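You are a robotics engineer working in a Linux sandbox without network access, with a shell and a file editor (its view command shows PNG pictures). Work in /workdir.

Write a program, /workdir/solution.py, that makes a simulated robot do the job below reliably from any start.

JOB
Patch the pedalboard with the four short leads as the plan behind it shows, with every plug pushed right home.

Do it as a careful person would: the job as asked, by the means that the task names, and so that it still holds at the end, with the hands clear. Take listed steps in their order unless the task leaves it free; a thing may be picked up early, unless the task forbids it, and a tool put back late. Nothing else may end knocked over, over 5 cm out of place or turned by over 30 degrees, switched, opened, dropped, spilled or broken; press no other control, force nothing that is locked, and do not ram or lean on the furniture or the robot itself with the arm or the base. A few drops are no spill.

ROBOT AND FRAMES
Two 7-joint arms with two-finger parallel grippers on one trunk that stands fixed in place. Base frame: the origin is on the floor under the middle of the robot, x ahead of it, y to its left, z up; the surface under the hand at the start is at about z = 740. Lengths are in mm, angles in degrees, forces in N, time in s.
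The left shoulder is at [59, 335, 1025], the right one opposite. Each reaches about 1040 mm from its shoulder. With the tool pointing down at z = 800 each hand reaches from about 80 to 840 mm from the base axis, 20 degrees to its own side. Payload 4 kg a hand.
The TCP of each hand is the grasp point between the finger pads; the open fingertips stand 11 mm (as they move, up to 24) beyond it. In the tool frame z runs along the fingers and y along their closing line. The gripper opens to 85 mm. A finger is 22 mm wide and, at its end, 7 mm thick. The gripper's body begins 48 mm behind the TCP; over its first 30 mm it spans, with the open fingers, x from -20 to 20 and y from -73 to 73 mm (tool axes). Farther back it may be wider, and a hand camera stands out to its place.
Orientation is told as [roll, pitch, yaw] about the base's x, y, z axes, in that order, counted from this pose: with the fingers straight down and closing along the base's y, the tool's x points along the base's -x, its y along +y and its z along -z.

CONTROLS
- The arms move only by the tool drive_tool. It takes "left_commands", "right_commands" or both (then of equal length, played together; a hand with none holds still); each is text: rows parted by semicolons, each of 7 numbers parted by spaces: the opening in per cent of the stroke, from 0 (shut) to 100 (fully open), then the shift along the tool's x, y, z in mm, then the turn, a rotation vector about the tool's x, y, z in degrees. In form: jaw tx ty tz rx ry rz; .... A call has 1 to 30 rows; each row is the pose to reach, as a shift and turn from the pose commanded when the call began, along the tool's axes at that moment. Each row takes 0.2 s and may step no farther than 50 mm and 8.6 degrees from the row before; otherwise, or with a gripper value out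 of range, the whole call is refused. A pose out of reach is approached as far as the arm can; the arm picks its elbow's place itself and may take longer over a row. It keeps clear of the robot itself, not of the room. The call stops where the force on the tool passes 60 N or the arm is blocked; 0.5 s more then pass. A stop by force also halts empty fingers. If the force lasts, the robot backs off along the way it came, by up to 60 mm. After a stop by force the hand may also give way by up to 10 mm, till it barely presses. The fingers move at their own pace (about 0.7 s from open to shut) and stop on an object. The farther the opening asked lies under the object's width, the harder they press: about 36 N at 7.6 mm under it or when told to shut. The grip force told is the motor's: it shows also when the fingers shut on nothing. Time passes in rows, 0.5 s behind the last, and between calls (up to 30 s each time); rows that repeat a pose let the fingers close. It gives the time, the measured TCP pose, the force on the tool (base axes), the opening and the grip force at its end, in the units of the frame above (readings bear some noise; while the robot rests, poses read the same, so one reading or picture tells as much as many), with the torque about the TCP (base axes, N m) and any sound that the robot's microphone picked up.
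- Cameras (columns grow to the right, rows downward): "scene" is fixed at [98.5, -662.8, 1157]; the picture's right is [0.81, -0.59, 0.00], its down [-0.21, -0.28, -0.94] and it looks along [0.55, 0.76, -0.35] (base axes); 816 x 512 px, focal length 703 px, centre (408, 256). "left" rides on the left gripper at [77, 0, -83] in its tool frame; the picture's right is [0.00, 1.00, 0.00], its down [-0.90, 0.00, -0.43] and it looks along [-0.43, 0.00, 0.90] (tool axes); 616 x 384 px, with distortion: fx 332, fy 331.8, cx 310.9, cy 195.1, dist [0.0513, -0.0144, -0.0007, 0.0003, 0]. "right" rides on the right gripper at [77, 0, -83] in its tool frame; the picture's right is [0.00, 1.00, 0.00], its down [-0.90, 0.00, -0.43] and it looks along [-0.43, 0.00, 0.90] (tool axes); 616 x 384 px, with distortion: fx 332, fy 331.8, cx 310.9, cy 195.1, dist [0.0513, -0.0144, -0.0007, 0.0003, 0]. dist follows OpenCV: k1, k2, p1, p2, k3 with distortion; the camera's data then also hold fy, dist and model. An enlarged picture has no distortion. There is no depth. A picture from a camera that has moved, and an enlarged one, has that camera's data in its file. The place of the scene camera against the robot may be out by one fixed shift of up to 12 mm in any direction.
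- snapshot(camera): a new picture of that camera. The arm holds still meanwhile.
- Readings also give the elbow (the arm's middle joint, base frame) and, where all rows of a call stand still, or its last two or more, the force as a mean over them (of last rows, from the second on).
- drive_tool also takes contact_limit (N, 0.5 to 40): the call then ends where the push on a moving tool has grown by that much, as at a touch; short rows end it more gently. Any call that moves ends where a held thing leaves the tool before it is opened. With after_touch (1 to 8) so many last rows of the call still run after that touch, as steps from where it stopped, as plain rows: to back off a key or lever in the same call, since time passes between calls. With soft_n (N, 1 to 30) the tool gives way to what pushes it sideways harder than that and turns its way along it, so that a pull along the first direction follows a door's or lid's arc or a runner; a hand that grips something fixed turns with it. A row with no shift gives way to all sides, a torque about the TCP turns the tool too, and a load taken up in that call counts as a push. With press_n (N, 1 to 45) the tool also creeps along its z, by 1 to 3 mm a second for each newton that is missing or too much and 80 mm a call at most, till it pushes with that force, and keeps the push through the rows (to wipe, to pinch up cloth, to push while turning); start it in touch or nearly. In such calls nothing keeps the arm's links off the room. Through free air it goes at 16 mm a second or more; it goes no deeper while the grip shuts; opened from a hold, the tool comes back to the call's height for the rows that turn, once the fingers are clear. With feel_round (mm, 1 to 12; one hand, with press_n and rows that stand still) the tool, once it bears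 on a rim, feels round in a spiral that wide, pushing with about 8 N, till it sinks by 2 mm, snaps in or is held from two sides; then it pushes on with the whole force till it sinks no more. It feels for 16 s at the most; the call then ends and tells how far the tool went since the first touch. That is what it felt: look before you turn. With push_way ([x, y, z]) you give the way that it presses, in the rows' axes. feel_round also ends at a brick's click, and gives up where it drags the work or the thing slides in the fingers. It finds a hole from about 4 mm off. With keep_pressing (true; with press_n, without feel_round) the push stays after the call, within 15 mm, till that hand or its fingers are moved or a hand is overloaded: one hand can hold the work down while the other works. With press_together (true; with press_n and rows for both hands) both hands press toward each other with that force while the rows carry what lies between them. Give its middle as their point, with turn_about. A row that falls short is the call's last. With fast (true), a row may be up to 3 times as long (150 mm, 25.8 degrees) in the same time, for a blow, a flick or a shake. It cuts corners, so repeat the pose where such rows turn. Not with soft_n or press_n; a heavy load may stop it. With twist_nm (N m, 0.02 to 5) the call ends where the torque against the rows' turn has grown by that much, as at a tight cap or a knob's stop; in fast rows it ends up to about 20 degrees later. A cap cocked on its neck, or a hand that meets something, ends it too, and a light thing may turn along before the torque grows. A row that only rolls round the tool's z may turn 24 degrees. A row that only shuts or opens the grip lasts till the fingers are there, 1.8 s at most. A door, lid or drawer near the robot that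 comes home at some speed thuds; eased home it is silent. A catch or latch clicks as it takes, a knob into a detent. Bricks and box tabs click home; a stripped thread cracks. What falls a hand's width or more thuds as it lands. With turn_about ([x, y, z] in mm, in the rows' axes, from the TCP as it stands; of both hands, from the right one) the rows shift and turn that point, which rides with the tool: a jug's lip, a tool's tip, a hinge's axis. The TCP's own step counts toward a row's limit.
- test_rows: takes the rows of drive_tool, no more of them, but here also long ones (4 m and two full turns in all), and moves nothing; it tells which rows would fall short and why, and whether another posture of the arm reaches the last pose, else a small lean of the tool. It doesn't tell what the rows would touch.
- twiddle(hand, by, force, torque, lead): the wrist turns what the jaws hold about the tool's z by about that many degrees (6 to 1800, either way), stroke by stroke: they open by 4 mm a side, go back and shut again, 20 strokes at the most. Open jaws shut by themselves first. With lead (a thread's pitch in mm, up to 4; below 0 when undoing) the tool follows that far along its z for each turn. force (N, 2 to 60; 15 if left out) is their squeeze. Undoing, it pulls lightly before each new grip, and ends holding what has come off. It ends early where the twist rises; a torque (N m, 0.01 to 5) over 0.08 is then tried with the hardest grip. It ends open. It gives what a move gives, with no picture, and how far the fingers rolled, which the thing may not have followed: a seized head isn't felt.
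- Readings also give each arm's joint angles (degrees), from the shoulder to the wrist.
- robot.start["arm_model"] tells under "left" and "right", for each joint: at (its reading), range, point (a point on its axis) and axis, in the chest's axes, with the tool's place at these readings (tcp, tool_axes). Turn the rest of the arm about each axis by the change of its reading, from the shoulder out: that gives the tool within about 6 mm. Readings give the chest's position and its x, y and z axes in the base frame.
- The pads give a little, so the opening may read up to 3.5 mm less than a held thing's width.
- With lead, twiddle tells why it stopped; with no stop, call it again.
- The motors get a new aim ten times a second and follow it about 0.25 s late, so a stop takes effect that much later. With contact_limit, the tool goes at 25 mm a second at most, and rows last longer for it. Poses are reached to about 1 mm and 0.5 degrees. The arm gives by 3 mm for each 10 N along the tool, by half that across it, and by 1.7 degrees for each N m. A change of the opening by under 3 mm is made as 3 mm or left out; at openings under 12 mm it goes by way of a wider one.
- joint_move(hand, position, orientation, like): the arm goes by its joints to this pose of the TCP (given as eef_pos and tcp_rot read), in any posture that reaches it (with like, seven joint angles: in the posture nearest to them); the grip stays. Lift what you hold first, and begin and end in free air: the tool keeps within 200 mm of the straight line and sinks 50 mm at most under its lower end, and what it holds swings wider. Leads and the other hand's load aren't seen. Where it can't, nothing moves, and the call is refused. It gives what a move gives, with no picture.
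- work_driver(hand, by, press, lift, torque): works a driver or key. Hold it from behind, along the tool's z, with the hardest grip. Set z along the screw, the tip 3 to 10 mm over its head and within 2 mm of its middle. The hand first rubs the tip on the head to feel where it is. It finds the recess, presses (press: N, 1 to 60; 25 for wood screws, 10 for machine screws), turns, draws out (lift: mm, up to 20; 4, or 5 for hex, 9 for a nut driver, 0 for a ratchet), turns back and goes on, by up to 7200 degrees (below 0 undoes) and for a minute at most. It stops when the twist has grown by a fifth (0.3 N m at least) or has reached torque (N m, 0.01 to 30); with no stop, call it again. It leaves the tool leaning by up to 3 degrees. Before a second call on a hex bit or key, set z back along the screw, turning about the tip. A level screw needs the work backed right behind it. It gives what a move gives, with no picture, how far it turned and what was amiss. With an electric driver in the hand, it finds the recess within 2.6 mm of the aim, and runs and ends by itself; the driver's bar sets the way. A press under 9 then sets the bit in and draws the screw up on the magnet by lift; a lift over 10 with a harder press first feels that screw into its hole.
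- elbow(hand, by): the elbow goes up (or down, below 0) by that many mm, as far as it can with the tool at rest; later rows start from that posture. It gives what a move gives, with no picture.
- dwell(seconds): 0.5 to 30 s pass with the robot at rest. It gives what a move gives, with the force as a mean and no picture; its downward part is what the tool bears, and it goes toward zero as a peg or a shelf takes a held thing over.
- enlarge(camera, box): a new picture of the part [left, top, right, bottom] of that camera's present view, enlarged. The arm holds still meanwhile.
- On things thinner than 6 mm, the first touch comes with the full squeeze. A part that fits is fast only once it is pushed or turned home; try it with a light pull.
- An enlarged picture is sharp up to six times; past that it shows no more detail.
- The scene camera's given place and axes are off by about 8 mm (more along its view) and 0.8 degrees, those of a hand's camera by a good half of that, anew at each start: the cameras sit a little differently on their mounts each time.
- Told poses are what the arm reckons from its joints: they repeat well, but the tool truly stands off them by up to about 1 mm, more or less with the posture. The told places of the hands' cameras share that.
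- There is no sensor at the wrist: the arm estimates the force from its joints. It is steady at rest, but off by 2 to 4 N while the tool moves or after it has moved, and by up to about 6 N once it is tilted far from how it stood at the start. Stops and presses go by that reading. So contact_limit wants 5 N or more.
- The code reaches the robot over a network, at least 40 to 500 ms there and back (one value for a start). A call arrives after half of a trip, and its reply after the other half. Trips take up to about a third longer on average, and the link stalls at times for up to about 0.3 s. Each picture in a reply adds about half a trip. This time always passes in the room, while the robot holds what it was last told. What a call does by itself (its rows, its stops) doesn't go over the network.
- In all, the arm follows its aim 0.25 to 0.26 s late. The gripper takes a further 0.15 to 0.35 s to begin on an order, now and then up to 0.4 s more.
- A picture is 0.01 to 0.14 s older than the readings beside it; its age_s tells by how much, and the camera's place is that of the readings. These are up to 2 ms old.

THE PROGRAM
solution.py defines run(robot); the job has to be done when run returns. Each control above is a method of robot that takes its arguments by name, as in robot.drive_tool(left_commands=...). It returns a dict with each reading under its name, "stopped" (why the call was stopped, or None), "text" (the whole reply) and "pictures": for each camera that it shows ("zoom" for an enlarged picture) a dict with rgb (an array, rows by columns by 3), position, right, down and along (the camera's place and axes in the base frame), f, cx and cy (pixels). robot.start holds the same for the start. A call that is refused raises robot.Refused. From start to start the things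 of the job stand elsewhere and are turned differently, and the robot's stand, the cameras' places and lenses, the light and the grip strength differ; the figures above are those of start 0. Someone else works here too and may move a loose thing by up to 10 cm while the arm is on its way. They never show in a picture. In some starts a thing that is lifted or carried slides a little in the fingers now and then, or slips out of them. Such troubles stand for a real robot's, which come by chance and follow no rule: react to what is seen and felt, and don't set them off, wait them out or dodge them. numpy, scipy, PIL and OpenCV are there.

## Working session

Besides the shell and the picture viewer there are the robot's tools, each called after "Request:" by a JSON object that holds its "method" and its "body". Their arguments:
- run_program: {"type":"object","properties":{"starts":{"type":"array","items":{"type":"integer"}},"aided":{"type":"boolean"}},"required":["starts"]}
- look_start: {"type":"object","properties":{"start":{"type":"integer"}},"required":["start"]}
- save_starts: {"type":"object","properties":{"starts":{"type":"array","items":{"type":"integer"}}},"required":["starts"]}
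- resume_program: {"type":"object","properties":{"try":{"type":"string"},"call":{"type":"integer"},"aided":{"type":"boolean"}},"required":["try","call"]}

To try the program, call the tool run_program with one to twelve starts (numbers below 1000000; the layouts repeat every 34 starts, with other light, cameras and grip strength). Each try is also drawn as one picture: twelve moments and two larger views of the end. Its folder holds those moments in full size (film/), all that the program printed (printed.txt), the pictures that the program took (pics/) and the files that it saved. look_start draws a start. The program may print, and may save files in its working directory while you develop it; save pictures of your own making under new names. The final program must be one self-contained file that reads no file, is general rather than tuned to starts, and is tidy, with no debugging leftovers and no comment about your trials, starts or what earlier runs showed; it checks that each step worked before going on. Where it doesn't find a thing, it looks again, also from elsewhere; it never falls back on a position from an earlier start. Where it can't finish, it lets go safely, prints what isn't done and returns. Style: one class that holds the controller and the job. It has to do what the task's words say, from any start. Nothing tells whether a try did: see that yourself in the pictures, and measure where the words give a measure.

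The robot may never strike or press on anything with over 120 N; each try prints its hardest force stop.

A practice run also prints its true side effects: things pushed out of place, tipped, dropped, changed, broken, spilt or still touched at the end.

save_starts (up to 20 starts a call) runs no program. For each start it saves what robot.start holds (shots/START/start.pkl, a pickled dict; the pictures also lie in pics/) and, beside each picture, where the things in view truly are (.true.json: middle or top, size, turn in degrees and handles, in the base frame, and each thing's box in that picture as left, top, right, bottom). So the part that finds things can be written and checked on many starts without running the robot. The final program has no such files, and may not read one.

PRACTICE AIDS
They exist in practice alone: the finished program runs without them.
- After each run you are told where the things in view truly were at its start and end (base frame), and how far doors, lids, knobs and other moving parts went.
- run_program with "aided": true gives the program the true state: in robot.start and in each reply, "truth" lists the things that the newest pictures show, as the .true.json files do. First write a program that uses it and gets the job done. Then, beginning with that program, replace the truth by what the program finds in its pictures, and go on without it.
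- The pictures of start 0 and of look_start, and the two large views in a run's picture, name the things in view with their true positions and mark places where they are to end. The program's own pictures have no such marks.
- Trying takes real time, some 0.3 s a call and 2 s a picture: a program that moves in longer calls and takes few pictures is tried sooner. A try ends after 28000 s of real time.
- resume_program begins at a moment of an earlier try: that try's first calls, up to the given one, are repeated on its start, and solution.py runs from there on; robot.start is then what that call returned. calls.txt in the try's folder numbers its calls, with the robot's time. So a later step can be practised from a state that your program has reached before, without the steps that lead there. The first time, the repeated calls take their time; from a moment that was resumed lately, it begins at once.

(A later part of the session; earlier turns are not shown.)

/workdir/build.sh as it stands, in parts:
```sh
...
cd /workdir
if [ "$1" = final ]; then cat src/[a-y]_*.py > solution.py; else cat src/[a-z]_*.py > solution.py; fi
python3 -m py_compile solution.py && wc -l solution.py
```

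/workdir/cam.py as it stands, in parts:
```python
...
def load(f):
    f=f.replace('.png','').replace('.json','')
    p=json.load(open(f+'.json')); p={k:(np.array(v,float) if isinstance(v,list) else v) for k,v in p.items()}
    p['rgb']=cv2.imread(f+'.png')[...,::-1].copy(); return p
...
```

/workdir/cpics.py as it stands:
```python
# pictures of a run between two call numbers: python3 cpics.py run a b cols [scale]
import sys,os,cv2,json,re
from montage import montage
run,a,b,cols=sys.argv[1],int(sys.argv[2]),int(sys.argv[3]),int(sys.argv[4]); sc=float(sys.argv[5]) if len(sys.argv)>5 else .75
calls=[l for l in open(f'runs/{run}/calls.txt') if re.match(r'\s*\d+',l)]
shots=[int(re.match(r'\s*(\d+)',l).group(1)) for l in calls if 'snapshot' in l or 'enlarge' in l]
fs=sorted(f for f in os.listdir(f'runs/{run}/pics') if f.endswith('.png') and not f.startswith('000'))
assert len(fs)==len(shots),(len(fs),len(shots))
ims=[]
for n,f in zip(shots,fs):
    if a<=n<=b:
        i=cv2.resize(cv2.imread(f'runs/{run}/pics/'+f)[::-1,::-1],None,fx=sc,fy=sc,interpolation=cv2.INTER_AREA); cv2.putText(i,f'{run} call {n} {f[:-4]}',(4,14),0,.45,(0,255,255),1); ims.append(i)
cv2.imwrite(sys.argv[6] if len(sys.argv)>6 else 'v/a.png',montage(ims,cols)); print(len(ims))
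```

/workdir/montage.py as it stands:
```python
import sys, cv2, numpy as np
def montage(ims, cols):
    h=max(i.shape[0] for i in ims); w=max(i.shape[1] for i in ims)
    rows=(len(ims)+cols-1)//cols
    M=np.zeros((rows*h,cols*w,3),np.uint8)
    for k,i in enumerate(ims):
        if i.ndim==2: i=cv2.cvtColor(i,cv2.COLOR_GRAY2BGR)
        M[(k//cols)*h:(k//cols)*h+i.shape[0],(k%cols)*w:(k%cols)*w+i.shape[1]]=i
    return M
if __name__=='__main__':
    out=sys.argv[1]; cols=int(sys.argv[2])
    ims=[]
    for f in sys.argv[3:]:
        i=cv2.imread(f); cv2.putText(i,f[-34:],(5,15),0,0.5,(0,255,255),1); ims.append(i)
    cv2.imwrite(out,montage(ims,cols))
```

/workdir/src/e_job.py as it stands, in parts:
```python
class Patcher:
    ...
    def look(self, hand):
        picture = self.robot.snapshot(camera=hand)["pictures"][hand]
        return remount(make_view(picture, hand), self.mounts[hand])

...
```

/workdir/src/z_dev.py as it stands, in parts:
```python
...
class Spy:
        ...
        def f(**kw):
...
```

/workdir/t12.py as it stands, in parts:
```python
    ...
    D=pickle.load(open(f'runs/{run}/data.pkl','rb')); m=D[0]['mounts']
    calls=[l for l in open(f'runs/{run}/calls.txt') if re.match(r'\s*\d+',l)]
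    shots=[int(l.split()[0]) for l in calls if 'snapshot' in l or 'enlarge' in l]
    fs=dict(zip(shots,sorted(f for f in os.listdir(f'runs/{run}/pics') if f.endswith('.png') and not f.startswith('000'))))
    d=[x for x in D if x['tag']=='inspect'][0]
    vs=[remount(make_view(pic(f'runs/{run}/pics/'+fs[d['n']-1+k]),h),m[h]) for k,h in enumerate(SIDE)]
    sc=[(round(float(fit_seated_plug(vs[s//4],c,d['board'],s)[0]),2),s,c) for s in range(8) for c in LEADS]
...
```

Request:
{"method": "run_program", "body": {"starts": [4,6,8,10,12,13,15,16,17,18], "aided": true}}

```text
start 4: the program ran to its end; ended at 656 s after 381 calls; force stops 0; side effects: none; picture: runs/016_start4/film.png
truly, at the start (base frame, mm): red patch lead middle [508.0, -12.0, 743.0]; red jack plug middle [502.0, 195.0, 747.0], turned 162.0 degrees; red jack plug middle [515.0, -219.0, 747.0], turned 171.0 degrees; yellow patch lead middle [583.0, -17.0, 743.0]; yellow jack plug middle [570.0, 189.0, 747.0], turned 178.0 degrees; yellow jack plug middle [597.0, -224.0, 747.0], turned 7.0 degrees; green patch lead middle [631.0, -31.0, 743.0]; green jack plug middle [619.0, 176.0, 747.0], turned 167.0 degrees; green jack plug middle [643.0, -237.0, 747.0], turned 21.0 degrees; purple patch lead middle [675.0, -6.0, 743.0]; purple jack plug middle [675.0, 201.0, 747.0], turned 174.0 degrees; purple jack plug middle [675.0, -213.0, 747.0], turned 3.0 degrees; green blade switch middle [533.0, -345.0, 763.0], turned -90.0 degrees; cream switch tip middle [508.0, -410.0, 748.0], turned -90.0 degrees; red pickguard middle [672.0, -418.0, 763.0], turned -90.0 degrees; red scrap tray middle [598.0, 320.0, 756.0], turned -90.0 degrees
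truly, at the end (base frame, mm): red patch lead middle [609.0, 67.0, 770.0]; red jack plug middle [705.0, 181.0, 781.0], turned -85.0 degrees; red jack plug middle [714.0, -46.0, 781.0], turned -89.0 degrees; yellow patch lead middle [606.0, -89.0, 765.0]; yellow jack plug middle [712.0, 2.0, 781.0], turned -86.0 degrees; yellow jack plug middle [719.0, -160.0, 781.0], turned -93.0 degrees; green patch lead middle [606.0, -22.0, 762.0]; green jack plug middle [709.0, 67.0, 781.0], turned -87.0 degrees; green jack plug middle [717.0, -112.0, 781.0], turned -90.0 degrees; purple patch lead middle [592.0, 164.0, 762.0]; purple jack plug middle [703.0, 229.0, 781.0], turned -86.0 degrees; purple jack plug middle [707.0, 115.0, 781.0], turned -88.0 degrees; red scrap tray middle [598.0, 320.0, 756.0], turned -90.0 degrees; green blade switch middle [533.0, -345.0, 763.0], turned -90.0 degrees; cream switch tip middle [508.0, -410.0, 748.0], turned -90.0 degrees; blue shielding can middle [575.0, 515.0, 841.0], turned -90.0 degrees
not done: []
t 655.4

start 6: the program ran to its end; ended at 766 s after 471 calls; force stops 0; side effects: none; picture: runs/016_start6/film.png
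truly, at the start (base frame, mm): red patch lead middle [486.0, 16.0, 743.0]; red jack plug middle [487.0, 223.0, 747.0], turned 160.0 degrees; red jack plug middle [486.0, -191.0, 747.0], turned 169.0 degrees; yellow patch lead middle [533.0, -7.0, 743.0]; yellow jack plug middle [526.0, 200.0, 747.0], turned 177.0 degrees; yellow jack plug middle [539.0, -214.0, 747.0], turned 5.0 degrees; green patch lead middle [569.0, -24.0, 743.0]; green jack plug middle [560.0, 183.0, 747.0], turned 163.0 degrees; green jack plug middle [579.0, -231.0, 747.0], turned 25.0 degrees; purple patch lead middle [636.0, 36.0, 743.0]; purple jack plug middle [637.0, 243.0, 747.0], turned 174.0 degrees; purple jack plug middle [635.0, -171.0, 747.0], turned 3.0 degrees; green blade switch middle [483.0, -345.0, 763.0], turned -90.0 degrees; cream switch tip middle [458.0, -410.0, 748.0], turned -90.0 degrees; red scrap tray middle [548.0, 320.0, 756.0], turned -90.0 degrees; red pickguard middle [622.0, -418.0, 763.0], turned -90.0 degrees
truly, at the end (base frame, mm): red patch lead middle [563.0, 34.0, 770.0]; red jack plug middle [666.0, 142.0, 781.0], turned -90.0 degrees; red jack plug middle [661.0, -86.0, 781.0], turned -92.0 degrees; yellow patch lead middle [550.0, -121.0, 764.0]; yellow jack plug middle [662.0, -38.0, 781.0], turned -90.0 degrees; yellow jack plug middle [658.0, -200.0, 781.0], turned -94.0 degrees; green patch lead middle [555.0, -55.0, 762.0]; green jack plug middle [664.0, 28.0, 781.0], turned -91.0 degrees; green jack plug middle [659.0, -152.0, 781.0], turned -93.0 degrees; purple patch lead middle [553.0, 131.0, 762.0]; purple jack plug middle [667.0, 190.0, 781.0], turned -75.0 degrees; purple jack plug middle [665.0, 76.0, 781.0], turned -93.0 degrees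; green blade switch middle [483.0, -345.0, 763.0], turned -90.0 degrees; red scrap tray middle [544.0, 321.0, 756.0], turned -91.0 degrees; cream switch tip middle [458.0, -410.0, 748.0], turned -90.0 degrees
a hand did not reach its place
the board is no longer where it was
not done: []
t 765.6

start 8: the program ran to its end; ended at 728 s after 381 calls; force stops 0; side effects: none; picture: runs/016_start8/film.png
truly, at the start (base frame, mm): red patch lead middle [480.0, 16.0, 743.0]; red jack plug middle [489.0, 222.0, 747.0], turned 158.0 degrees; red jack plug middle [472.0, -191.0, 747.0], turned 167.0 degrees; yellow patch lead middle [545.0, -29.0, 743.0]; yellow jack plug middle [542.0, 178.0, 747.0], turned 175.0 degrees; yellow jack plug middle [549.0, -236.0, 747.0], turned 4.0 degrees; green patch lead middle [595.0, -5.0, 743.0]; green jack plug middle [596.0, 202.0, 747.0], turned 163.0 degrees; green jack plug middle [595.0, -212.0, 747.0], turned 18.0 degrees; purple patch lead middle [625.0, -6.0, 743.0]; purple jack plug middle [625.0, 201.0, 747.0], turned 174.0 degrees; purple jack plug middle [625.0, -213.0, 747.0], turned 3.0 degrees; green blade switch middle [483.0, -345.0, 763.0], turned -90.0 degrees; cream switch tip middle [458.0, -410.0, 748.0], turned -90.0 degrees; red pickguard middle [622.0, -418.0, 763.0], turned -90.0 degrees; pickguard rest middle [641.0, -403.0, 751.0], turned -90.0 degrees
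truly, at the end (base frame, mm): red patch lead middle [563.0, 35.0, 770.0]; red jack plug middle [657.0, 151.0, 781.0], turned -80.0 degrees; red jack plug middle [669.0, -77.0, 781.0], turned -88.0 degrees; yellow patch lead middle [562.0, -120.0, 765.0]; yellow jack plug middle [667.0, -29.0, 781.0], turned -86.0 degrees; yellow jack plug middle [675.0, -191.0, 781.0], turned -91.0 degrees; green patch lead middle [561.0, -54.0, 762.0]; green jack plug middle [663.0, 37.0, 781.0], turned -86.0 degrees; green jack plug middle [673.0, -143.0, 781.0], turned -89.0 degrees; purple patch lead middle [545.0, 132.0, 762.0]; purple jack plug middle [654.0, 199.0, 781.0], turned -82.0 degrees; purple jack plug middle [660.0, 85.0, 781.0], turned -88.0 degrees; green blade switch middle [483.0, -345.0, 763.0], turned -90.0 degrees; red scrap tray middle [548.0, 320.0, 756.0], turned -90.0 degrees; cream switch tip middle [458.0, -410.0, 748.0], turned -90.0 degrees
not done: []
t 727.0

start 10: the program ran to its end; ended at 672 s after 382 calls; force stops 0; side effects: none; picture: runs/016_start10/film.png
truly, at the start (base frame, mm): red patch lead middle [449.0, -30.0, 743.0]; red jack plug middle [413.0, 174.0, 747.0], turned 170.0 degrees; red jack plug middle [486.0, -234.0, 747.0], turned 179.0 degrees; yellow patch lead middle [520.0, 8.0, 743.0]; yellow jack plug middle [498.0, 214.0, 747.0], turned -180.0 degrees; yellow jack plug middle [542.0, -198.0, 747.0], turned 9.0 degrees; green patch lead middle [584.0, -5.0, 743.0]; green jack plug middle [587.0, 201.0, 747.0], turned 162.0 degrees; green jack plug middle [581.0, -212.0, 747.0], turned 17.0 degrees; purple patch lead middle [636.0, -29.0, 743.0]; purple jack plug middle [640.0, 178.0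, 747.0], turned 173.0 degrees; purple jack plug middle [632.0, -236.0, 747.0], turned 2.0 degrees; red scrap tray middle [548.0, 320.0, 756.0], turned -90.0 degrees; green blade switch middle [483.0, -345.0, 763.0], turned -90.0 degrees; cream switch tip middle [458.0, -410.0, 748.0], turned -90.0 degrees; pedalboard middle [744.0, 8.0, 781.0], turned -93.0 degrees
truly, at the end (base frame, mm): red patch lead middle [572.0, 53.0, 771.0]; red jack plug middle [677.0, 159.0, 781.0], turned -89.0 degrees; red jack plug middle [666.0, -69.0, 781.0], turned -94.0 degrees; yellow patch lead middle [554.0, -101.0, 765.0]; yellow jack plug middle [668.0, -21.0, 781.0], turned -92.0 degrees; yellow jack plug middle [661.0, -183.0, 781.0], turned -94.0 degrees; green patch lead middle [561.0, -36.0, 763.0]; green jack plug middle [671.0, 45.0, 781.0], turned -92.0 degrees; green jack plug middle [663.0, -135.0, 781.0], turned -95.0 degrees; purple patch lead middle [563.0, 152.0, 762.0]; purple jack plug middle [679.0, 207.0, 781.0], turned -91.0 degrees; purple jack plug middle [673.0, 93.0, 781.0], turned -93.0 degrees; red scrap tray middle [548.0, 320.0, 756.0], turned -90.0 degrees; green blade switch middle [483.0, -345.0, 763.0], turned -90.0 degrees; blue shielding can middle [525.0, 515.0, 841.0], turned -90.0 degrees; cream switch tip middle [458.0, -410.0, 748.0], turned -90.0 degrees
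not done: []
t 671.5

start 12: the program ran to its end; ended at 632 s after 384 calls; force stops 0; side effects: none; picture: runs/016_start12/film.png
truly, at the start (base frame, mm): red patch lead middle [464.0, 44.0, 743.0]; red jack plug middle [445.0, 250.0, 747.0], turned 165.0 degrees; red jack plug middle [483.0, -162.0, 747.0], turned 174.0 degrees; yellow patch lead middle [521.0, 0.0, 743.0]; yellow jack plug middle [512.0, 206.0, 747.0], turned 177.0 degrees; yellow jack plug middle [530.0, -207.0, 747.0], turned 6.0 degrees; green patch lead middle [590.0, -16.0, 743.0]; green jack plug middle [594.0, 191.0, 747.0], turned 160.0 degrees; green jack plug middle [586.0, -223.0, 747.0], turned 21.0 degrees; purple patch lead middle [628.0, 76.0, 743.0]; purple jack plug middle [645.0, 282.0, 747.0], turned 170.0 degrees; purple jack plug middle [610.0, -130.0, 747.0], turned -2.0 degrees; red scrap tray middle [548.0, 320.0, 756.0], turned -90.0 degrees; blue shielding can middle [525.0, 515.0, 841.0], turned -90.0 degrees; green blade switch middle [483.0, -345.0, 763.0], turned -90.0 degrees; cream switch tip middle [458.0, -410.0, 748.0], turned -90.0 degrees
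truly, at the end (base frame, mm): red patch lead middle [572.0, 68.0, 770.0]; red jack plug middle [674.0, 176.0, 781.0], turned -89.0 degrees; red jack plug middle [670.0, -52.0, 781.0], turned -92.0 degrees; yellow patch lead middle [559.0, -88.0, 766.0]; yellow jack plug middle [670.0, -4.0, 781.0], turned -90.0 degrees; yellow jack plug middle [667.0, -166.0, 781.0], turned -94.0 degrees; green patch lead middle [563.0, -21.0, 763.0]; green jack plug middle [672.0, 62.0, 781.0], turned -90.0 degrees; green jack plug middle [668.0, -118.0, 781.0], turned -92.0 degrees; purple patch lead middle [560.0, 166.0, 762.0]; purple jack plug middle [674.0, 224.0, 781.0], turned -88.0 degrees; purple jack plug middle [672.0, 110.0, 781.0], turned -92.0 degrees; red scrap tray middle [532.0, 326.0, 756.0], turned -96.0 degrees; green blade switch middle [483.0, -345.0, 763.0], turned -90.0 degrees; blue shielding can middle [525.0, 515.0, 841.0], turned -90.0 degrees; cream switch tip middle [458.0, -410.0, 748.0], turned -90.0 degrees
not done: []
t 631.8

start 13: the program ran to its end; ended at 642 s after 384 calls; force stops 0; side effects: none; picture: runs/016_start13/film.png
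truly, at the start (base frame, mm): red patch lead middle [517.0, -110.0, 743.0]; red jack plug middle [524.0, 97.0, 747.0], turned 158.0 degrees; red jack plug middle [511.0, -317.0, 747.0], turned 167.0 degrees; yellow patch lead middle [583.0, -105.0, 743.0]; yellow jack plug middle [581.0, 102.0, 747.0], turned 175.0 degrees; yellow jack plug middle [585.0, -312.0, 747.0], turned 4.0 degrees; green patch lead middle [641.0, -115.0, 743.0]; green jack plug middle [642.0, 92.0, 747.0], turned 163.0 degrees; green jack plug middle [641.0, -322.0, 747.0], turned 18.0 degrees; purple patch lead middle [678.0, -92.0, 743.0]; purple jack plug middle [682.0, 115.0, 747.0], turned 173.0 degrees; purple jack plug middle [675.0, -299.0, 747.0], turned 2.0 degrees; red scrap tray middle [598.0, 220.0, 756.0], turned -90.0 degrees; green blade switch middle [533.0, -445.0, 763.0], turned -90.0 degrees; blue shielding can middle [575.0, 415.0, 841.0], turned -90.0 degrees; cream switch tip middle [508.0, -510.0, 748.0], turned -90.0 degrees
truly, at the end (base frame, mm): red patch lead middle [610.0, -35.0, 770.0]; red jack plug middle [707.0, 77.0, 781.0], turned -86.0 degrees; red jack plug middle [713.0, -151.0, 781.0], turned -89.0 degrees; yellow patch lead middle [604.0, -192.0, 765.0]; yellow jack plug middle [712.0, -103.0, 781.0], turned -88.0 degrees; yellow jack plug middle [716.0, -265.0, 781.0], turned -91.0 degrees; green patch lead middle [605.0, -125.0, 763.0]; green jack plug middle [710.0, -37.0, 781.0], turned -88.0 degrees; green jack plug middle [715.0, -217.0, 781.0], turned -91.0 degrees; purple patch lead middle [594.0, 62.0, 762.0]; purple jack plug middle [706.0, 125.0, 781.0], turned -87.0 degrees; purple jack plug middle [709.0, 11.0, 781.0], turned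 -89.0 degrees; red scrap tray middle [598.0, 220.0, 756.0], turned -90.0 degrees; green blade switch middle [533.0, -445.0, 763.0], turned -90.0 degrees; cream switch tip middle [508.0, -510.0, 748.0], turned -90.0 degrees; blue shielding can middle [575.0, 415.0, 841.0], turned -90.0 degrees
not done: []
t 641.9

start 15: the program ran to its end; ended at 582 s after 379 calls; force stops 0; side effects: none; picture: runs/016_start15/film.png
truly, at the start (base frame, mm): red patch lead middle [455.0, 10.0, 743.0]; red jack plug middle [490.0, 214.0, 747.0], turned 150.0 degrees; red jack plug middle [420.0, -194.0, 747.0], turned 159.0 degrees; yellow patch lead middle [526.0, -25.0, 743.0]; yellow jack plug middle [527.0, 182.0, 747.0], turned 174.0 degrees; yellow jack plug middle [525.0, -232.0, 747.0], turned 3.0 degrees; green patch lead middle [572.0, 11.0, 743.0]; green jack plug middle [572.0, 218.0, 747.0], turned 163.0 degrees; green jack plug middle [571.0, -196.0, 747.0], turned 18.0 degrees; purple patch lead middle [618.0, -24.0, 743.0]; purple jack plug middle [614.0, 183.0, 747.0], turned 175.0 degrees; purple jack plug middle [623.0, -231.0, 747.0], turned 4.0 degrees; green blade switch middle [483.0, -345.0, 763.0], turned -90.0 degrees; cream switch tip middle [458.0, -410.0, 748.0], turned -90.0 degrees; red scrap tray middle [548.0, 320.0, 756.0], turned -90.0 degrees; pedalboard middle [732.0, 3.0, 781.0], turned -93.0 degrees
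truly, at the end (base frame, mm): red patch lead middle [559.0, 48.0, 770.0]; red jack plug middle [664.0, 153.0, 781.0], turned -89.0 degrees; red jack plug middle [654.0, -75.0, 781.0], turned -93.0 degrees; yellow patch lead middle [543.0, -108.0, 765.0]; yellow jack plug middle [656.0, -27.0, 781.0], turned -92.0 degrees; yellow jack plug middle [649.0, -189.0, 781.0], turned -94.0 degrees; green patch lead middle [549.0, -42.0, 763.0]; green jack plug middle [659.0, 39.0, 781.0], turned -92.0 degrees; green jack plug middle [651.0, -141.0, 781.0], turned -94.0 degrees; purple patch lead middle [551.0, 145.0, 762.0]; purple jack plug middle [666.0, 201.0, 781.0], turned -91.0 degrees; purple jack plug middle [661.0, 87.0, 781.0], turned -93.0 degrees; red scrap tray middle [548.0, 320.0, 756.0], turned -90.0 degrees; green blade switch middle [483.0, -345.0, 763.0], turned -90.0 degrees; cream switch tip middle [458.0, -410.0, 748.0], turned -90.0 degrees; blue shielding can middle [525.0, 515.0, 841.0], turned -90.0 degrees
not done: []
t 582.2

start 16: the program ran to its end; ended at 614 s after 394 calls; force stops 0; side effects: none; picture: runs/016_start16/film.png
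truly, at the start (base frame, mm): red patch lead middle [461.0, -37.0, 743.0]; red jack plug middle [468.0, 170.0, 747.0], turned 158.0 degrees; red jack plug middle [454.0, -244.0, 747.0], turned 167.0 degrees; yellow patch lead middle [518.0, -31.0, 743.0]; yellow jack plug middle [507.0, 176.0, 747.0], turned 177.0 degrees; yellow jack plug middle [528.0, -238.0, 747.0], turned 6.0 degrees; green patch lead middle [565.0, 3.0, 743.0]; green jack plug middle [564.0, 210.0, 747.0], turned 164.0 degrees; green jack plug middle [567.0, -204.0, 747.0], turned 19.0 degrees; purple patch lead middle [652.0, 106.0, 743.0]; purple jack plug middle [658.0, 313.0, 747.0], turned 172.0 degrees; purple jack plug middle [644.0, -101.0, 747.0], turned 1.0 degrees; red scrap tray middle [548.0, 320.0, 756.0], turned -90.0 degrees; green blade switch middle [483.0, -345.0, 763.0], turned -90.0 degrees; cream switch tip middle [458.0, -410.0, 748.0], turned -90.0 degrees; blue shielding can middle [525.0, 515.0, 841.0], turned -90.0 degrees
truly, at the end (base frame, mm): red patch lead middle [573.0, 44.0, 770.0]; red jack plug middle [675.0, 152.0, 781.0], turned -87.0 degrees; red jack plug middle [671.0, -76.0, 781.0], turned -92.0 degrees; yellow patch lead middle [560.0, -112.0, 765.0]; yellow jack plug middle [672.0, -28.0, 781.0], turned -90.0 degrees; yellow jack plug middle [669.0, -190.0, 781.0], turned -94.0 degrees; green patch lead middle [565.0, -46.0, 763.0]; green jack plug middle [673.0, 38.0, 781.0], turned -90.0 degrees; green jack plug middle [670.0, -142.0, 781.0], turned -94.0 degrees; purple patch lead middle [562.0, 141.0, 762.0]; purple jack plug middle [676.0, 200.0, 781.0], turned -81.0 degrees; purple jack plug middle [674.0, 86.0, 781.0], turned -92.0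 degrees; red scrap tray middle [548.0, 320.0, 756.0], turned -90.0 degrees; green blade switch middle [483.0, -345.0, 763.0], turned -90.0 degrees; cream switch tip middle [458.0, -410.0, 748.0], turned -90.0 degrees; blue shielding can middle [525.0, 515.0, 841.0], turned -90.0 degrees
not done: []
t 613.8

start 17: the program ran to its end; ended at 606 s after 380 calls; force stops 0; side effects: none; picture: runs/016_start17/film.png
truly, at the start (base frame, mm): red patch lead middle [472.0, 53.0, 743.0]; red jack plug middle [474.0, 260.0, 747.0], turned 159.0 degrees; red jack plug middle [470.0, -154.0, 747.0], turned 169.0 degrees; yellow patch lead middle [511.0, 16.0, 743.0]; yellow jack plug middle [513.0, 223.0, 747.0], turned 174.0 degrees; yellow jack plug middle [509.0, -191.0, 747.0], turned 2.0 degrees; green patch lead middle [549.0, 68.0, 743.0]; green jack plug middle [544.0, 275.0, 747.0], turned 162.0 degrees; green jack plug middle [553.0, -139.0, 747.0], turned 24.0 degrees; purple patch lead middle [614.0, 21.0, 743.0]; purple jack plug middle [623.0, 228.0, 747.0], turned 172.0 degrees; purple jack plug middle [605.0, -185.0, 747.0], turned 1.0 degrees; green blade switch middle [483.0, -295.0, 763.0], turned -90.0 degrees; red scrap tray middle [548.0, 370.0, 756.0], turned -90.0 degrees; cream switch tip middle [458.0, -360.0, 748.0], turned -90.0 degrees; red pickguard middle [622.0, -368.0, 763.0], turned -90.0 degrees
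truly, at the end (base frame, mm): red patch lead middle [554.0, 45.0, 770.0]; red jack plug middle [654.0, 156.0, 781.0], turned -87.0 degrees; red jack plug middle [653.0, -72.0, 781.0], turned -90.0 degrees; yellow patch lead middle [543.0, -110.0, 765.0]; yellow jack plug middle [653.0, -24.0, 781.0], turned -89.0 degrees; yellow jack plug middle [653.0, -186.0, 781.0], turned -92.0 degrees; green patch lead middle [547.0, -44.0, 763.0]; green jack plug middle [654.0, 42.0, 781.0], turned -89.0 degrees; green jack plug middle [653.0, -138.0, 781.0], turned -92.0 degrees; purple patch lead middle [541.0, 144.0, 762.0]; purple jack plug middle [654.0, 204.0, 781.0], turned -88.0 degrees; purple jack plug middle [654.0, 90.0, 781.0], turned -91.0 degrees; green blade switch middle [483.0, -295.0, 763.0], turned -90.0 degrees; cream switch tip middle [458.0, -360.0, 748.0], turned -90.0 degrees; red scrap tray middle [548.0, 370.0, 756.0], turned -90.0 degrees
not done: []
t 606.0

start 18: the program ran to its end; ended at 664 s after 380 calls; force stops 0; side effects: none; picture: runs/016_start18/film.png
truly, at the start (base frame, mm): red patch lead middle [495.0, -89.0, 743.0]; red jack plug middle [492.0, 118.0, 747.0], turned 161.0 degrees; red jack plug middle [498.0, -296.0, 747.0], turned 170.0 degrees; yellow patch lead middle [570.0, -57.0, 743.0]; yellow jack plug middle [560.0, 150.0, 747.0], turned 177.0 degrees; yellow jack plug middle [580.0, -263.0, 747.0], turned 6.0 degrees; green patch lead middle [627.0, -74.0, 743.0]; green jack plug middle [622.0, 133.0, 747.0], turned 165.0 degrees; green jack plug middle [631.0, -281.0, 747.0], turned 20.0 degrees; purple patch lead middle [685.0, -44.0, 743.0]; purple jack plug middle [690.0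, 163.0, 747.0], turned 173.0 degrees; purple jack plug middle [680.0, -251.0, 747.0], turned 2.0 degrees; green blade switch middle [533.0, -395.0, 763.0], turned -90.0 degrees; red scrap tray middle [598.0, 270.0, 756.0], turned -90.0 degrees; cream switch tip middle [508.0, -460.0, 748.0], turned -90.0 degrees; red pickguard middle [672.0, -468.0, 763.0], turned -90.0 degrees
truly, at the end (base frame, mm): red patch lead middle [613.0, -1.0, 770.0]; red jack plug middle [714.0, 109.0, 781.0], turned -88.0 degrees; red jack plug middle [713.0, -119.0, 781.0], turned -91.0 degrees; yellow patch lead middle [602.0, -156.0, 765.0]; yellow jack plug middle [713.0, -71.0, 781.0], turned -90.0 degrees; yellow jack plug middle [712.0, -233.0, 781.0], turned -92.0 degrees; green patch lead middle [606.0, -90.0, 763.0]; green jack plug middle [713.0, -5.0, 781.0], turned -90.0 degrees; green jack plug middle [712.0, -185.0, 781.0], turned -94.0 degrees; purple patch lead middle [601.0, 97.0, 762.0]; purple jack plug middle [715.0, 157.0, 781.0], turned -89.0 degrees; purple jack plug middle [714.0, 43.0, 781.0], turned -91.0 degrees; red scrap tray middle [598.0, 270.0, 756.0], turned -90.0 degrees; green blade switch middle [533.0, -395.0, 763.0], turned -90.0 degrees; cream switch tip middle [508.0, -460.0, 748.0], turned -90.0 degrees; blue shielding can middle [575.0, 465.0, 841.0], turned -90.0 degrees
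not done: []
t 663.0
```

```bash
cd /workdir && python3 rep.py 016 170 | cut -c1-210
```

```text
== 016_start10 ['not done: []', 't 671.5']
  board  [673.9 11.2 780.9 -2.8] ([7 ->  [674. 11. 780.9 -2.7]  0p 0.99 -0.8 | 2p 0.99 -0.2 | 6g 1.00 0.2 | 3g 0.99 -0.0 | 7y 0.84 -0.4 | 4y 1.00 0.2 | 1r 1.00 -0.6 | 5r 1.00 -0.3 [0, 1, 2, 3, 4, 5, 6, 7]
   140 t225 CLUTTER 4.947744 
== 016_start12 ['not done: []', 't 631.8']
  board  [674.4 29.1 781.5 -0.9] ([7 ->  [675. 28.3 781.5 -0.9]  0p 1.00 -0.5 | 2p 1.00 -0.2 | 6g 1.00 0.8 | 3g 1.00 0.0 | 7y 0.95 -0.5 | 4y 1.00 0.9 | 1r 1.00 -0.5 | 5r 1.00 0.6 [0, 1, 2, 3, 4, 5, 6, 7]
   0 t0 UNWIND [141.4, -47.0, 83.5, 88.3, 46.9, 95.8, 125.3] 
   141 t216 CLUTTER 52.702545 
   209 t333 align r 6 green 0.68 [-1.4 -0.5 18.2 3.8 0. ] corr [ 3.7 -0.6 -0. 0.1 5.7 -0.1] err [ 0.1 -0.5 0.1] {6}
   212 t335 align r 6 green 0.68 [-1.3 -0.3 18.3 4. -0.3] corr [ 0.2 0. 0.4 -0.2 -0.2 -0.1] err [-0.2 -0.5 0.1] set()
== 016_start13 ['not done: []', 't 641.9']
  board  [714.7 -70.6 781.6 1.3] ([7 ->  [714.8 -70.5 781.6 1.3]  0p 0.99 -0.1 | 2p 0.98 0.2 | 6g 0.92 0.1 | 3g 0.99 -0.3 | 7y 0.66 -1.5 | 4y 0.97 0.1 | 1r 1.00 -0.2 | 5r 1.00 -0.1 [0, 1, 2, 3, 4, 5, 6, 7]
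   0 t0 UNWIND [35.0, 22.2, 58.5, 87.4, -19.0, 81.0, -155.5] 
   141 t229 CLUTTER 45.48438 
== 016_start15 ['not done: []', 't 582.2']
  board  [661.2 5.4 781. -2.6] ([732 ->  [661.7 4.9 781. -2.7]  0p 0.99 0.3 | 2p 0.99 0.1 | 6g 0.94 0.2 | 3g 0.99 -0.0 | 7y 0.74 -0.6 | 4y 0.98 0.5 | 1r 1.00 -0.1 | 5r 1.00 0.1 [0, 1, 2, 3, 4, 5, 6, 7]
   296 t449 CLUTTER 19.438168 
== 016_start16 ['not done: []', 't 613.8']
  board  [676. 5.5 780.8 -1.1] ([747 ->  [676.1 5.2 780.8 -1.2]  0p 1.00 -0.0 | 2p 0.99 -0.0 | 6g 0.89 -0.2 | 3g 0.99 -0.3 | 7y 0.72 -2.1 | 4y 0.97 -0.5 | 1r 1.00 -0.3 | 5r 1.00 -0.7 [0, 1, 2, 3, 4, 5, 6, 7]
== 016_start17 ['not done: []', 't 606.0']
  board  [656.8 8.2 781. -0.1] ([728 ->  [657.1 8.4 781. -0.1]  0p 1.00 0.2 | 2p 0.99 0.3 | 6g 0.96 0.5 | 3g 1.00 -0.2 | 7y 0.79 0.1 | 4y 1.00 0.4 | 1r 1.00 -0.0 | 5r 1.00 0.0 [0, 1, 2, 3, 4, 5, 6, 7]
   241 t376 feel l 17.7 F [-7.5 -0.7 0.1] Fo 35.2 ([642.0, 42.0, 781.0], 89) ([728.0, 9.0, 781.0], -90.0) ['the left tool went since the first touch: [7.3, -0.2, 0.6]', 'sto
== 016_start18 ['not done: []', 't 663.0']
  board  [717.9 -39.1 781.2 -0.6] ([ ->  [717.4 -39.3 781.2 -0.5]  0p 1.00 -0.5 | 2p 0.99 -0.4 | 6g 1.00 -0.1 | 3g 1.00 -0.2 | 7y 0.98 -1.8 | 4y 0.99 -0.3 | 1r 1.00 -0.6 | 5r 1.00 -0.5 [0, 1, 2, 3, 4, 5, 6, 7]
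   147 t242 feel l 18.2 F [-6.8 0.7 -0. ] Fo 36.0 ([702.0, 157.0, 781.0], 89) ([788.0, -39.0, 781.0], -90.0) ['the left tool went since the first touch: [6.5, 0.1, -0.1]', '
== 016_start4 ['not done: []', 't 655.4']
  board  [716.1 35.4 781.3 2.3] ([78 ->  [716.5 35.3 781.3 2.3]  0p 1.00 0.4 | 2p 1.00 0.1 | 6g 0.99 0.5 | 3g 1.00 -0.0 | 7y 0.90 -0.9 | 4y 1.00 0.3 | 1r 1.00 0.1 | 5r 1.00 -0.1 [0, 1, 2, 3, 4, 5, 6, 7]
   140 t221 CLUTTER 58.687305 
== 016_start6 ['not done: []', 't 765.6']
  board  [663.9 -4.9 782.1 -1. ] ([7 ->  [665.9 -5.4 782.1 -0.7]  0p 0.98 -4.6 | 2p 0.99 -3.2 | 6g 1.00 0.3 | 3g 1.00 -2.7 | 7y 0.87 0.1 | 4y 1.00 -0.9 | 1r 0.96 -4.2 | 5r 1.00 -0.7 [0, 1, 2, 3, 4, 5, 6, 7]
   211 t332 TROUBLE a hand did not reach its place []
   224 t349 HOLDSEE (6, set()) 
   224 t349 TROUBLE the board is no longer where it was ['taken']
   247 t385 CLUTTER 5.3202095 
   280 t439 CLUTTER 34.171646 
   427 t688 HOLDSEE (0, set()) 
   436 t709 firm l 32 F [-30.3 1. 3.5] Fo 34.8 ([663.0, 189.0, 781.0], 90) ([735.0, -7.0, 781.0], -91.0) []
   437 t711 firm l 36 F [-32. 0.7 2.1] Fo 35.3 ([667.0, 189.0, 781.0], 90) ([738.0, -7.0, 781.0], -91.0) []
   450 t728 HOLDSEE (2, set()) 
   459 t749 firm l 32 F [-29.9 2. 3. ] Fo 35.5 ([665.0, 75.0, 781.0], 90) ([738.0, -7.0, 781.0], -91.0) []
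   460 t751 firm l 36 F [-33.4 0.9 2.2] Fo 35.1 ([665.0, 76.0, 781.0], 90) ([738.0, -7.0, 781.0], -91.0) []
== 016_start8 ['not done: []', 't 727.0']
  board  [669.4 4.1 781. 3.1] ([739. ->  [668.9 4. 781. 3.1]  0p 1.00 -1.0 | 2p 0.99 -0.8 | 6g 0.99 -0.6 | 3g 1.00 -0.9 | 7y 0.95 -1.5 | 4y 1.00 -0.7 | 1r 1.00 -0.9 | 5r 1.00 -1.1 [0, 1, 2, 3, 4, 5, 6, 7]
   83 t142 touch l d [ 0.4 1. 4.3 0.2 -0.2 0.1] F [-0.9 0.6 1.7] 28.5 stopped in row 5 (left hand): the force [-63.5 187.7 -15.5] [90.7 0. 0. ] 
   233 t436 CLUTTER 29.390059 
```

```bash
cd /workdir && awk '$1>=150 && $1<=300' runs/016_start6/log.txt | grep -v -E "rest|touch" | cut -c1-190; awk '$1>=380' runs/016_start6/log.txt | grep -E "inspect|firm" | cut -c1-200; grep -A3 -E "^(209|210|211) " runs/016_start6/detail.txt | cut -c1-200
```

```text
156 t238 inspect [664.1  -4.8 782.1  -1. ] ([734.0, -7.0, 781.0], -91.0) 0p 0.99 -0.4 [0]
161 t246 HOLDSEE (2, {1, 2, 3, 4, 5, 6, 7}) 
164 t254 hold l d [-0.2 -0.3 -1.2 -0.5 -0.9  1.1] F [ 0.5  2.2 31.9] 0.0  [ 19.9 217.   49. ] [-1.1 -5.  35. ]  
171 t268 grip r d [0. 0. 0. 0. 0. 0.] F [-0.5  1.1  1.1] 13.6  [-163.2 -107.9  -15.2] [-89.9 -10.1  -0.3] ([499.0, -127.0, 747.0], 90) 
171 t268 CLUTTER 0.0 
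174 t272 align r 2 purple 0.64 [-3.3  0.8 20.5 10.  -0.4] corr [-2.7 -2.   1.7  0.1 -0.6 -0.2] err [1.2 1.  1.2] {2}
177 t278 soft r 13.7 F [-3.1 -2.7  0.9] Fo 36.2 ([643.0, 76.0, 782.0], 89) ([734.0, -7.0, 781.0], -91.0) []
178 t280 firm r 24 F [-13.3  -4.5   1.6] Fo 35.9 ([661.0, 76.0, 781.0], 90) ([734.0, -7.0, 781.0], -91.0) ['heard: snap']
187 t292 inspect [663.8  -4.8 782.1  -1. ] ([734.0, -7.0, 781.0], -91.0) 0p 0.99 -0.3 | 2p 1.00 -0.3 [0, 2]
192 t299 HOLDSEE (6, {3, 4, 5, 6, 7}) 
195 t307 hold l d [-0.1  0.2 -1.1 -0.2 -1.   1.5] F [-0.8  4.  30.4] 0.0  [ 19.9 -11.   49. ] [-1. -5. 35.]  
202 t319 grip r d [0. 0. 0. 0. 0. 0.] F [-1.1  0.8  1.6] 14.1  [-252.3 -188.2  -15.9] [-90.9 -10.    0.2] ([408.0, -208.0, 747.0], 90) 
202 t319 CLUTTER 0.0 
205 t324 align r 6 green 0.64 [-4.7  1.3 19.7 10.   0. ] corr [13.2 -8.4  0.5  0.3 -0.3 -0. ] err [1.3 0.9 0.4] {7}
208 t327 align r 6 green 0.66 [-5.   1.1 19.7 10.   0. ] corr [-0.  -0.3  0.  -0.2 -0.3 -0. ] err [1.4 1.  0.9] set()
211 t332 TROUBLE a hand did not reach its place []
219 t341 inspect [688.2 -37.8 782.1  -0.7] ([735.0, -7.0, 781.0], -91.0) 0p 0.00 9.8 | 2p 0.00 9.8 | 6g 0.00 9.8 []
224 t349 HOLDSEE (6, set()) 
224 t349 TROUBLE the board is no longer where it was ['taken']
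232 t358 inspect [665.   -5.4 782.1  -0.8] ([735.0, -7.0, 781.0], -91.0) 0p 0.99 -0.3 | 2p 0.98 -0.3 | 6g 0.05 24.0 []
237 t366 HOLDSEE (6, {3, 4, 5, 6, 7}) 
240 t374 hold l d [-0.1  0.6 -1.2 -0.4 -1.1  1.7] F [-1.   4.6 30. ] 0.0  [ 19.9 -11.   49. ] [-0.8 -5.  35. ]  
247 t385 grip r d [0. 0. 0. 0. 0. 0.] F [-0.3 -1.7  0.6] 14.1  [ -49.5 -158.2  -16.1] [-20.1 -10.1  -0.1] ([629.0, -167.0, 747.0], 90) 
247 t385 CLUTTER 5.3202095 
252 t391 align r 6 green 0.63 [-1.5  1.3 19.1 10.8  0.2] corr [ 0.7 -2.2 -0.7  0.2 -1.5 -0.2] err [1.4 0.6 0.3] {6}
255 t397 soft r 11.0 F [-3.4 -0.8  0.3] Fo 36.6 ([639.0, -153.0, 781.0], 90) ([735.0, -7.0, 781.0], -91.0) []
256 t399 firm r 24 F [-12.5  -2.3   2.7] Fo 36.0 ([658.0, -153.0, 781.0], 90) ([735.0, -7.0, 781.0], -91.0) ['heard: snap']
265 t411 inspect [664.8  -5.3 782.1  -0.7] ([735.0, -7.0, 781.0], -91.0) 0p 1.00 -0.2 | 2p 1.00 -0.2 | 6g 0.99 0.6 [6]
270 t420 HOLDSEE (3, {1, 3, 4, 5}) 
273 t427 hold r d [-1.4 -0.5 -0.8  0.1 -0.9 -0.9] F [-2.9 -4.  29.1] 0.0  [  19.9 -103.    49. ] [ -0.6  -5.  -35. ]  
280 t439 grip l d [0. 0. 0. 0. 0. 0.] F [-0.7 -1.1  0.2] 14.1  [-282.1   97.2  -15.4] [117.8  -9.9  -0.1] ([375.0, 110.0, 747.0], 90) 
280 t439 CLUTTER 34.171646 
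285 t448 align l 3 green 0.69 [-2.   1.2 19.   9.8  0.6] corr [-0.8  0.2  0.6  0.1 -0.2  0. ] err [0.2 1.2 0.5] {3}
288 t453 soft l 12.7 F [-3.1  0.6 -1.1] Fo 35.9 ([643.0, 27.0, 781.0], 90) ([735.0, -7.0, 781.0], -91.0) []
289 t456 firm l 24 F [-13.    3.8   0.9] Fo 35.6 ([661.0, 27.0, 781.0], 90) ([735.0, -7.0, 781.0], -91.0) ['heard: snap']
298 t467 inspect [665.3  -5.  782.1  -0.8] ([735.0, -7.0, 781.0], -91.0) 0p 0.99 0.0 | 2p 0.99 0.1 | 6g 1.00 0.4 | 3g 0.99 -0.3 [3, 6]
382 t614 firm l 24 F [-13.7   1.5   2.9] Fo 35.8 ([662.0, 141.0, 781.0], 90) ([735.0, -7.0, 781.0], -91.0) ['heard: snap']
391 t626 inspect [664.9  -4.7 782.1  -0.7] ([735.0, -7.0, 781.0], -91.0) 0p 0.99 -0.4 | 2p 0.99 -0.2 | 6g 1.00 0.4 | 3g 0.99 -0.2 | 7y 0.87 -0.4 | 4y 0.99 0.7 | 1r 0.99 -0.6 [1, 3, 4, 6, 7]
413 t668 firm r 24 F [-11.   -3.4   4.3] Fo 36.2 ([659.0, -87.0, 781.0], 90) ([735.0, -7.0, 781.0], -91.0) ['heard: snap']
422 t680 inspect [665.9  -5.4 782.1  -0.7] ([735.0, -7.0, 781.0], -91.0) 0p 1.00 0.6 | 2p 0.99 0.5 | 6g 0.99 1.1 | 3g 0.99 0.7 | 7y 0.89 0.2 | 4y 1.00 1.3 | 1r 0.98 0.3 | 5r 1.00 1.1 [1, 3, 4, 5, 6, 7
434 t705 firm l 24 F [-19.7   1.4   5.6] Fo 35.0 ([663.0, 189.0, 781.0], 90) ([735.0, -7.0, 781.0], -91.0) []
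435 t707 firm l 28 F [-27.3   1.6   4.3] Fo 34.8 ([663.0, 189.0, 781.0], 90) ([735.0, -7.0, 781.0], -91.0) []
436 t709 firm l 32 F [-30.3   1.    3.5] Fo 34.8 ([663.0, 189.0, 781.0], 90) ([735.0, -7.0, 781.0], -91.0) []
437 t711 firm l 36 F [-32.    0.7   2.1] Fo 35.3 ([667.0, 189.0, 781.0], 90) ([738.0, -7.0, 781.0], -91.0) []
445 t721 inspect [665.9  -5.4 782.1  -0.7] ([738.0, -7.0, 781.0], -91.0) 0p 0.99 -3.8 | 2p 0.98 -2.7 | 6g 0.98 0.2 | 3g 0.99 -2.1 | 7y 0.89 0.1 | 4y 0.99 -0.8 | 1r 0.99 -4.0 | 5r 1.00 -0.6 [0, 1, 3, 4
457 t745 firm l 24 F [-19.8   3.3   4.6] Fo 35.7 ([665.0, 75.0, 781.0], 90) ([738.0, -7.0, 781.0], -91.0) []
458 t747 firm l 28 F [-26.9   2.4   3.9] Fo 35.5 ([665.0, 75.0, 781.0], 90) ([738.0, -7.0, 781.0], -91.0) []
459 t749 firm l 32 F [-29.9   2.    3. ] Fo 35.5 ([665.0, 75.0, 781.0], 90) ([738.0, -7.0, 781.0], -91.0) []
460 t751 firm l 36 F [-33.4   0.9   2.2] Fo 35.1 ([665.0, 76.0, 781.0], 90) ([738.0, -7.0, 781.0], -91.0) []
468 t762 inspect [665.9  -5.4 782.1  -0.7] ([738.0, -7.0, 781.0], -91.0) 0p 0.98 -4.6 | 2p 0.99 -3.2 | 6g 1.00 0.3 | 3g 1.00 -2.7 | 7y 0.87 0.1 | 4y 1.00 -0.9 | 1r 0.96 -4.2 | 5r 1.00 -0.7 [0, 1, 2, 3
209 329.4 drive_tool {'right_commands': 1}
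      l [683.3, -16.4, 829.9] [-36.6, -4.8, 2.3] F [-2.4, 4.7, 36.1] 0.0 [-7.0, 70.5, -57.5, 64.4, 27.3, 44.3, 149.5]
      r [606.2, -162.7, 801.3] [10.3, -10.1, -2.8] F [0.1, -1.1, 1.2] 14.1 [-14.9, 55.2, -50.0, 92.1, 51.7, 42.6, 124.9]
210 330.5 drive_tool {'right_commands': 2}
      l [683.3, -16.4, 829.9] [-36.6, -4.9, 2.3] F [-1.6, 4.2, 35.1] 0.0 [-7.0, 70.6, -57.5, 64.4, 27.3, 44.2, 149.5]
      r [607.4, -162.6, 797.7] [10.0, -8.8, -2.3] F [-19.1, -1.9, 4.4] 14.1 [-14.8, 56.5, -50.5, 90.3, 50.8, 44.6, 126.7]
211 331.5 drive_tool {'right_commands': 2}
      l [683.3, -16.5, 829.9] [-36.6, -4.9, 2.3] F [-0.9, 3.8, 34.7] 0.0 [-7.0, 70.6, -57.5, 64.4, 27.3, 44.2, 149.5]
      r [608.8, -162.3, 794.9] [9.9, -8.0, -2.0] F [-32.5, -1.2, 2.4] 14.1 [-14.6, 57.3, -50.8, 89.0, 50.2, 45.8, 127.8]
212 333.4 drive_tool {'contact_limit': 8.0, 'right_commands': 6}
```

```bash
cd /workdir && python3 cpics.py 016_start6 192 222 4 0.75
```

```text
10
```

View /workdir/v/a.png

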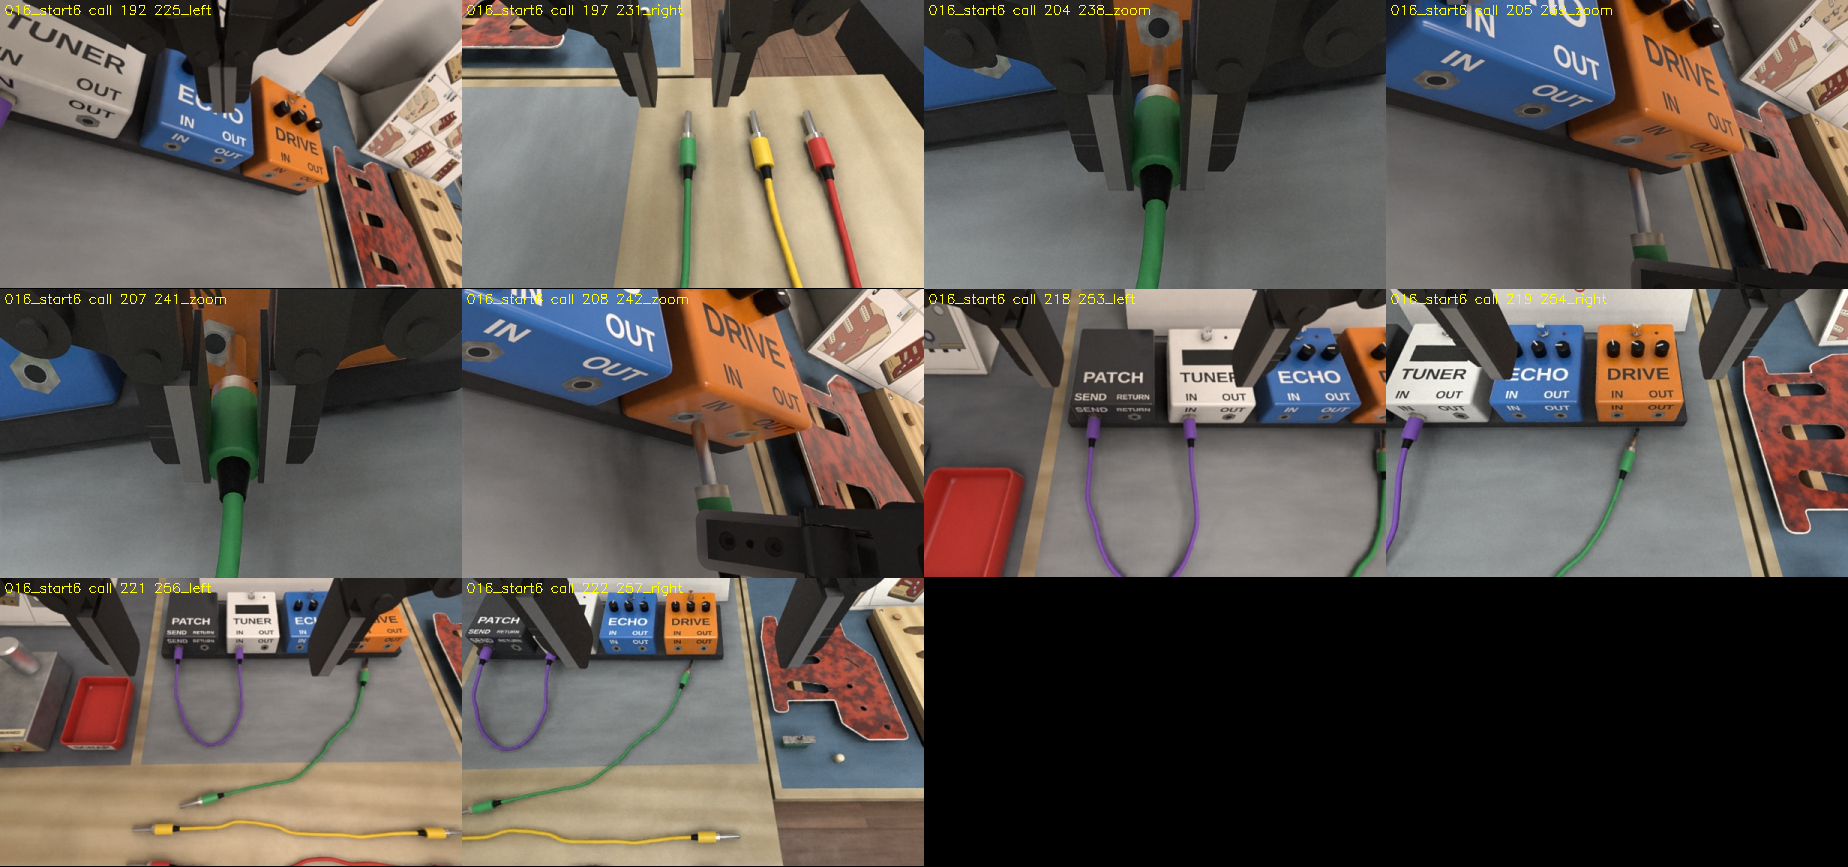

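```bash
cd /workdir && cat dev.py | head -50; cat > t13.py <<'EOF'
import sys,os,re,pickle,glob,json,cv2,numpy as np
from multiprocessing import Pool
exec(''.join(open(f).read() for f in sorted(glob.glob('src/[a-y]_*.py'))))
def shots(run):
    calls=[l for l in open(f'{run}/calls.txt') if re.match(r'\s*\d+',l)]
    ns=[int(re.match(r'\s*(\d+)',l).group(1)) for l in calls if 'snapshot' in l or 'enlarge' in l]
    fs=sorted(f for f in os.listdir(f'{run}/pics') if f.endswith('.png') and not f.startswith('000'))
    return dict(zip(ns,[f'{run}/pics/'+f for f in fs]))
print(json.load(open(list(shots('runs/016_start6').values())[0].replace('.png','.json'))))
EOF
python3 t13.py; nproc
```

```text
import glob, pickle, numpy as np
src=''.join(open(f).read() for f in sorted(glob.glob('/workdir/src/[a-d]_*.py')))
exec(src)
from montage import montage
np.set_printoptions(precision=2,suppress=True,linewidth=200)
import json
def pic(f):
    f=f.replace('.png','').replace('.json','')
    p=json.load(open(f+'.json')); p['rgb']=cv2.imread(f+'.png')[...,::-1].copy(); return p
def bgr(v): return v['rgb'].clip(0,255).astype('u1')[...,::-1].copy()
{'position': [393.0, 159.8, 1132.6], 'right': [-0.0021, 1.0, 0.0006], 'down': [0.9025, 0.0016, 0.4306], 'along': [0.4306, 0.0015, -0.9025], 'f': 332.0, 'cx': 310.9, 'cy': 195.1, 'fy': 331.8, 'dist': [0.0513, -0.0144, -0.0007, 0.0003, 0], 'model': 'radial', 'age_s': 0.08}
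2
```

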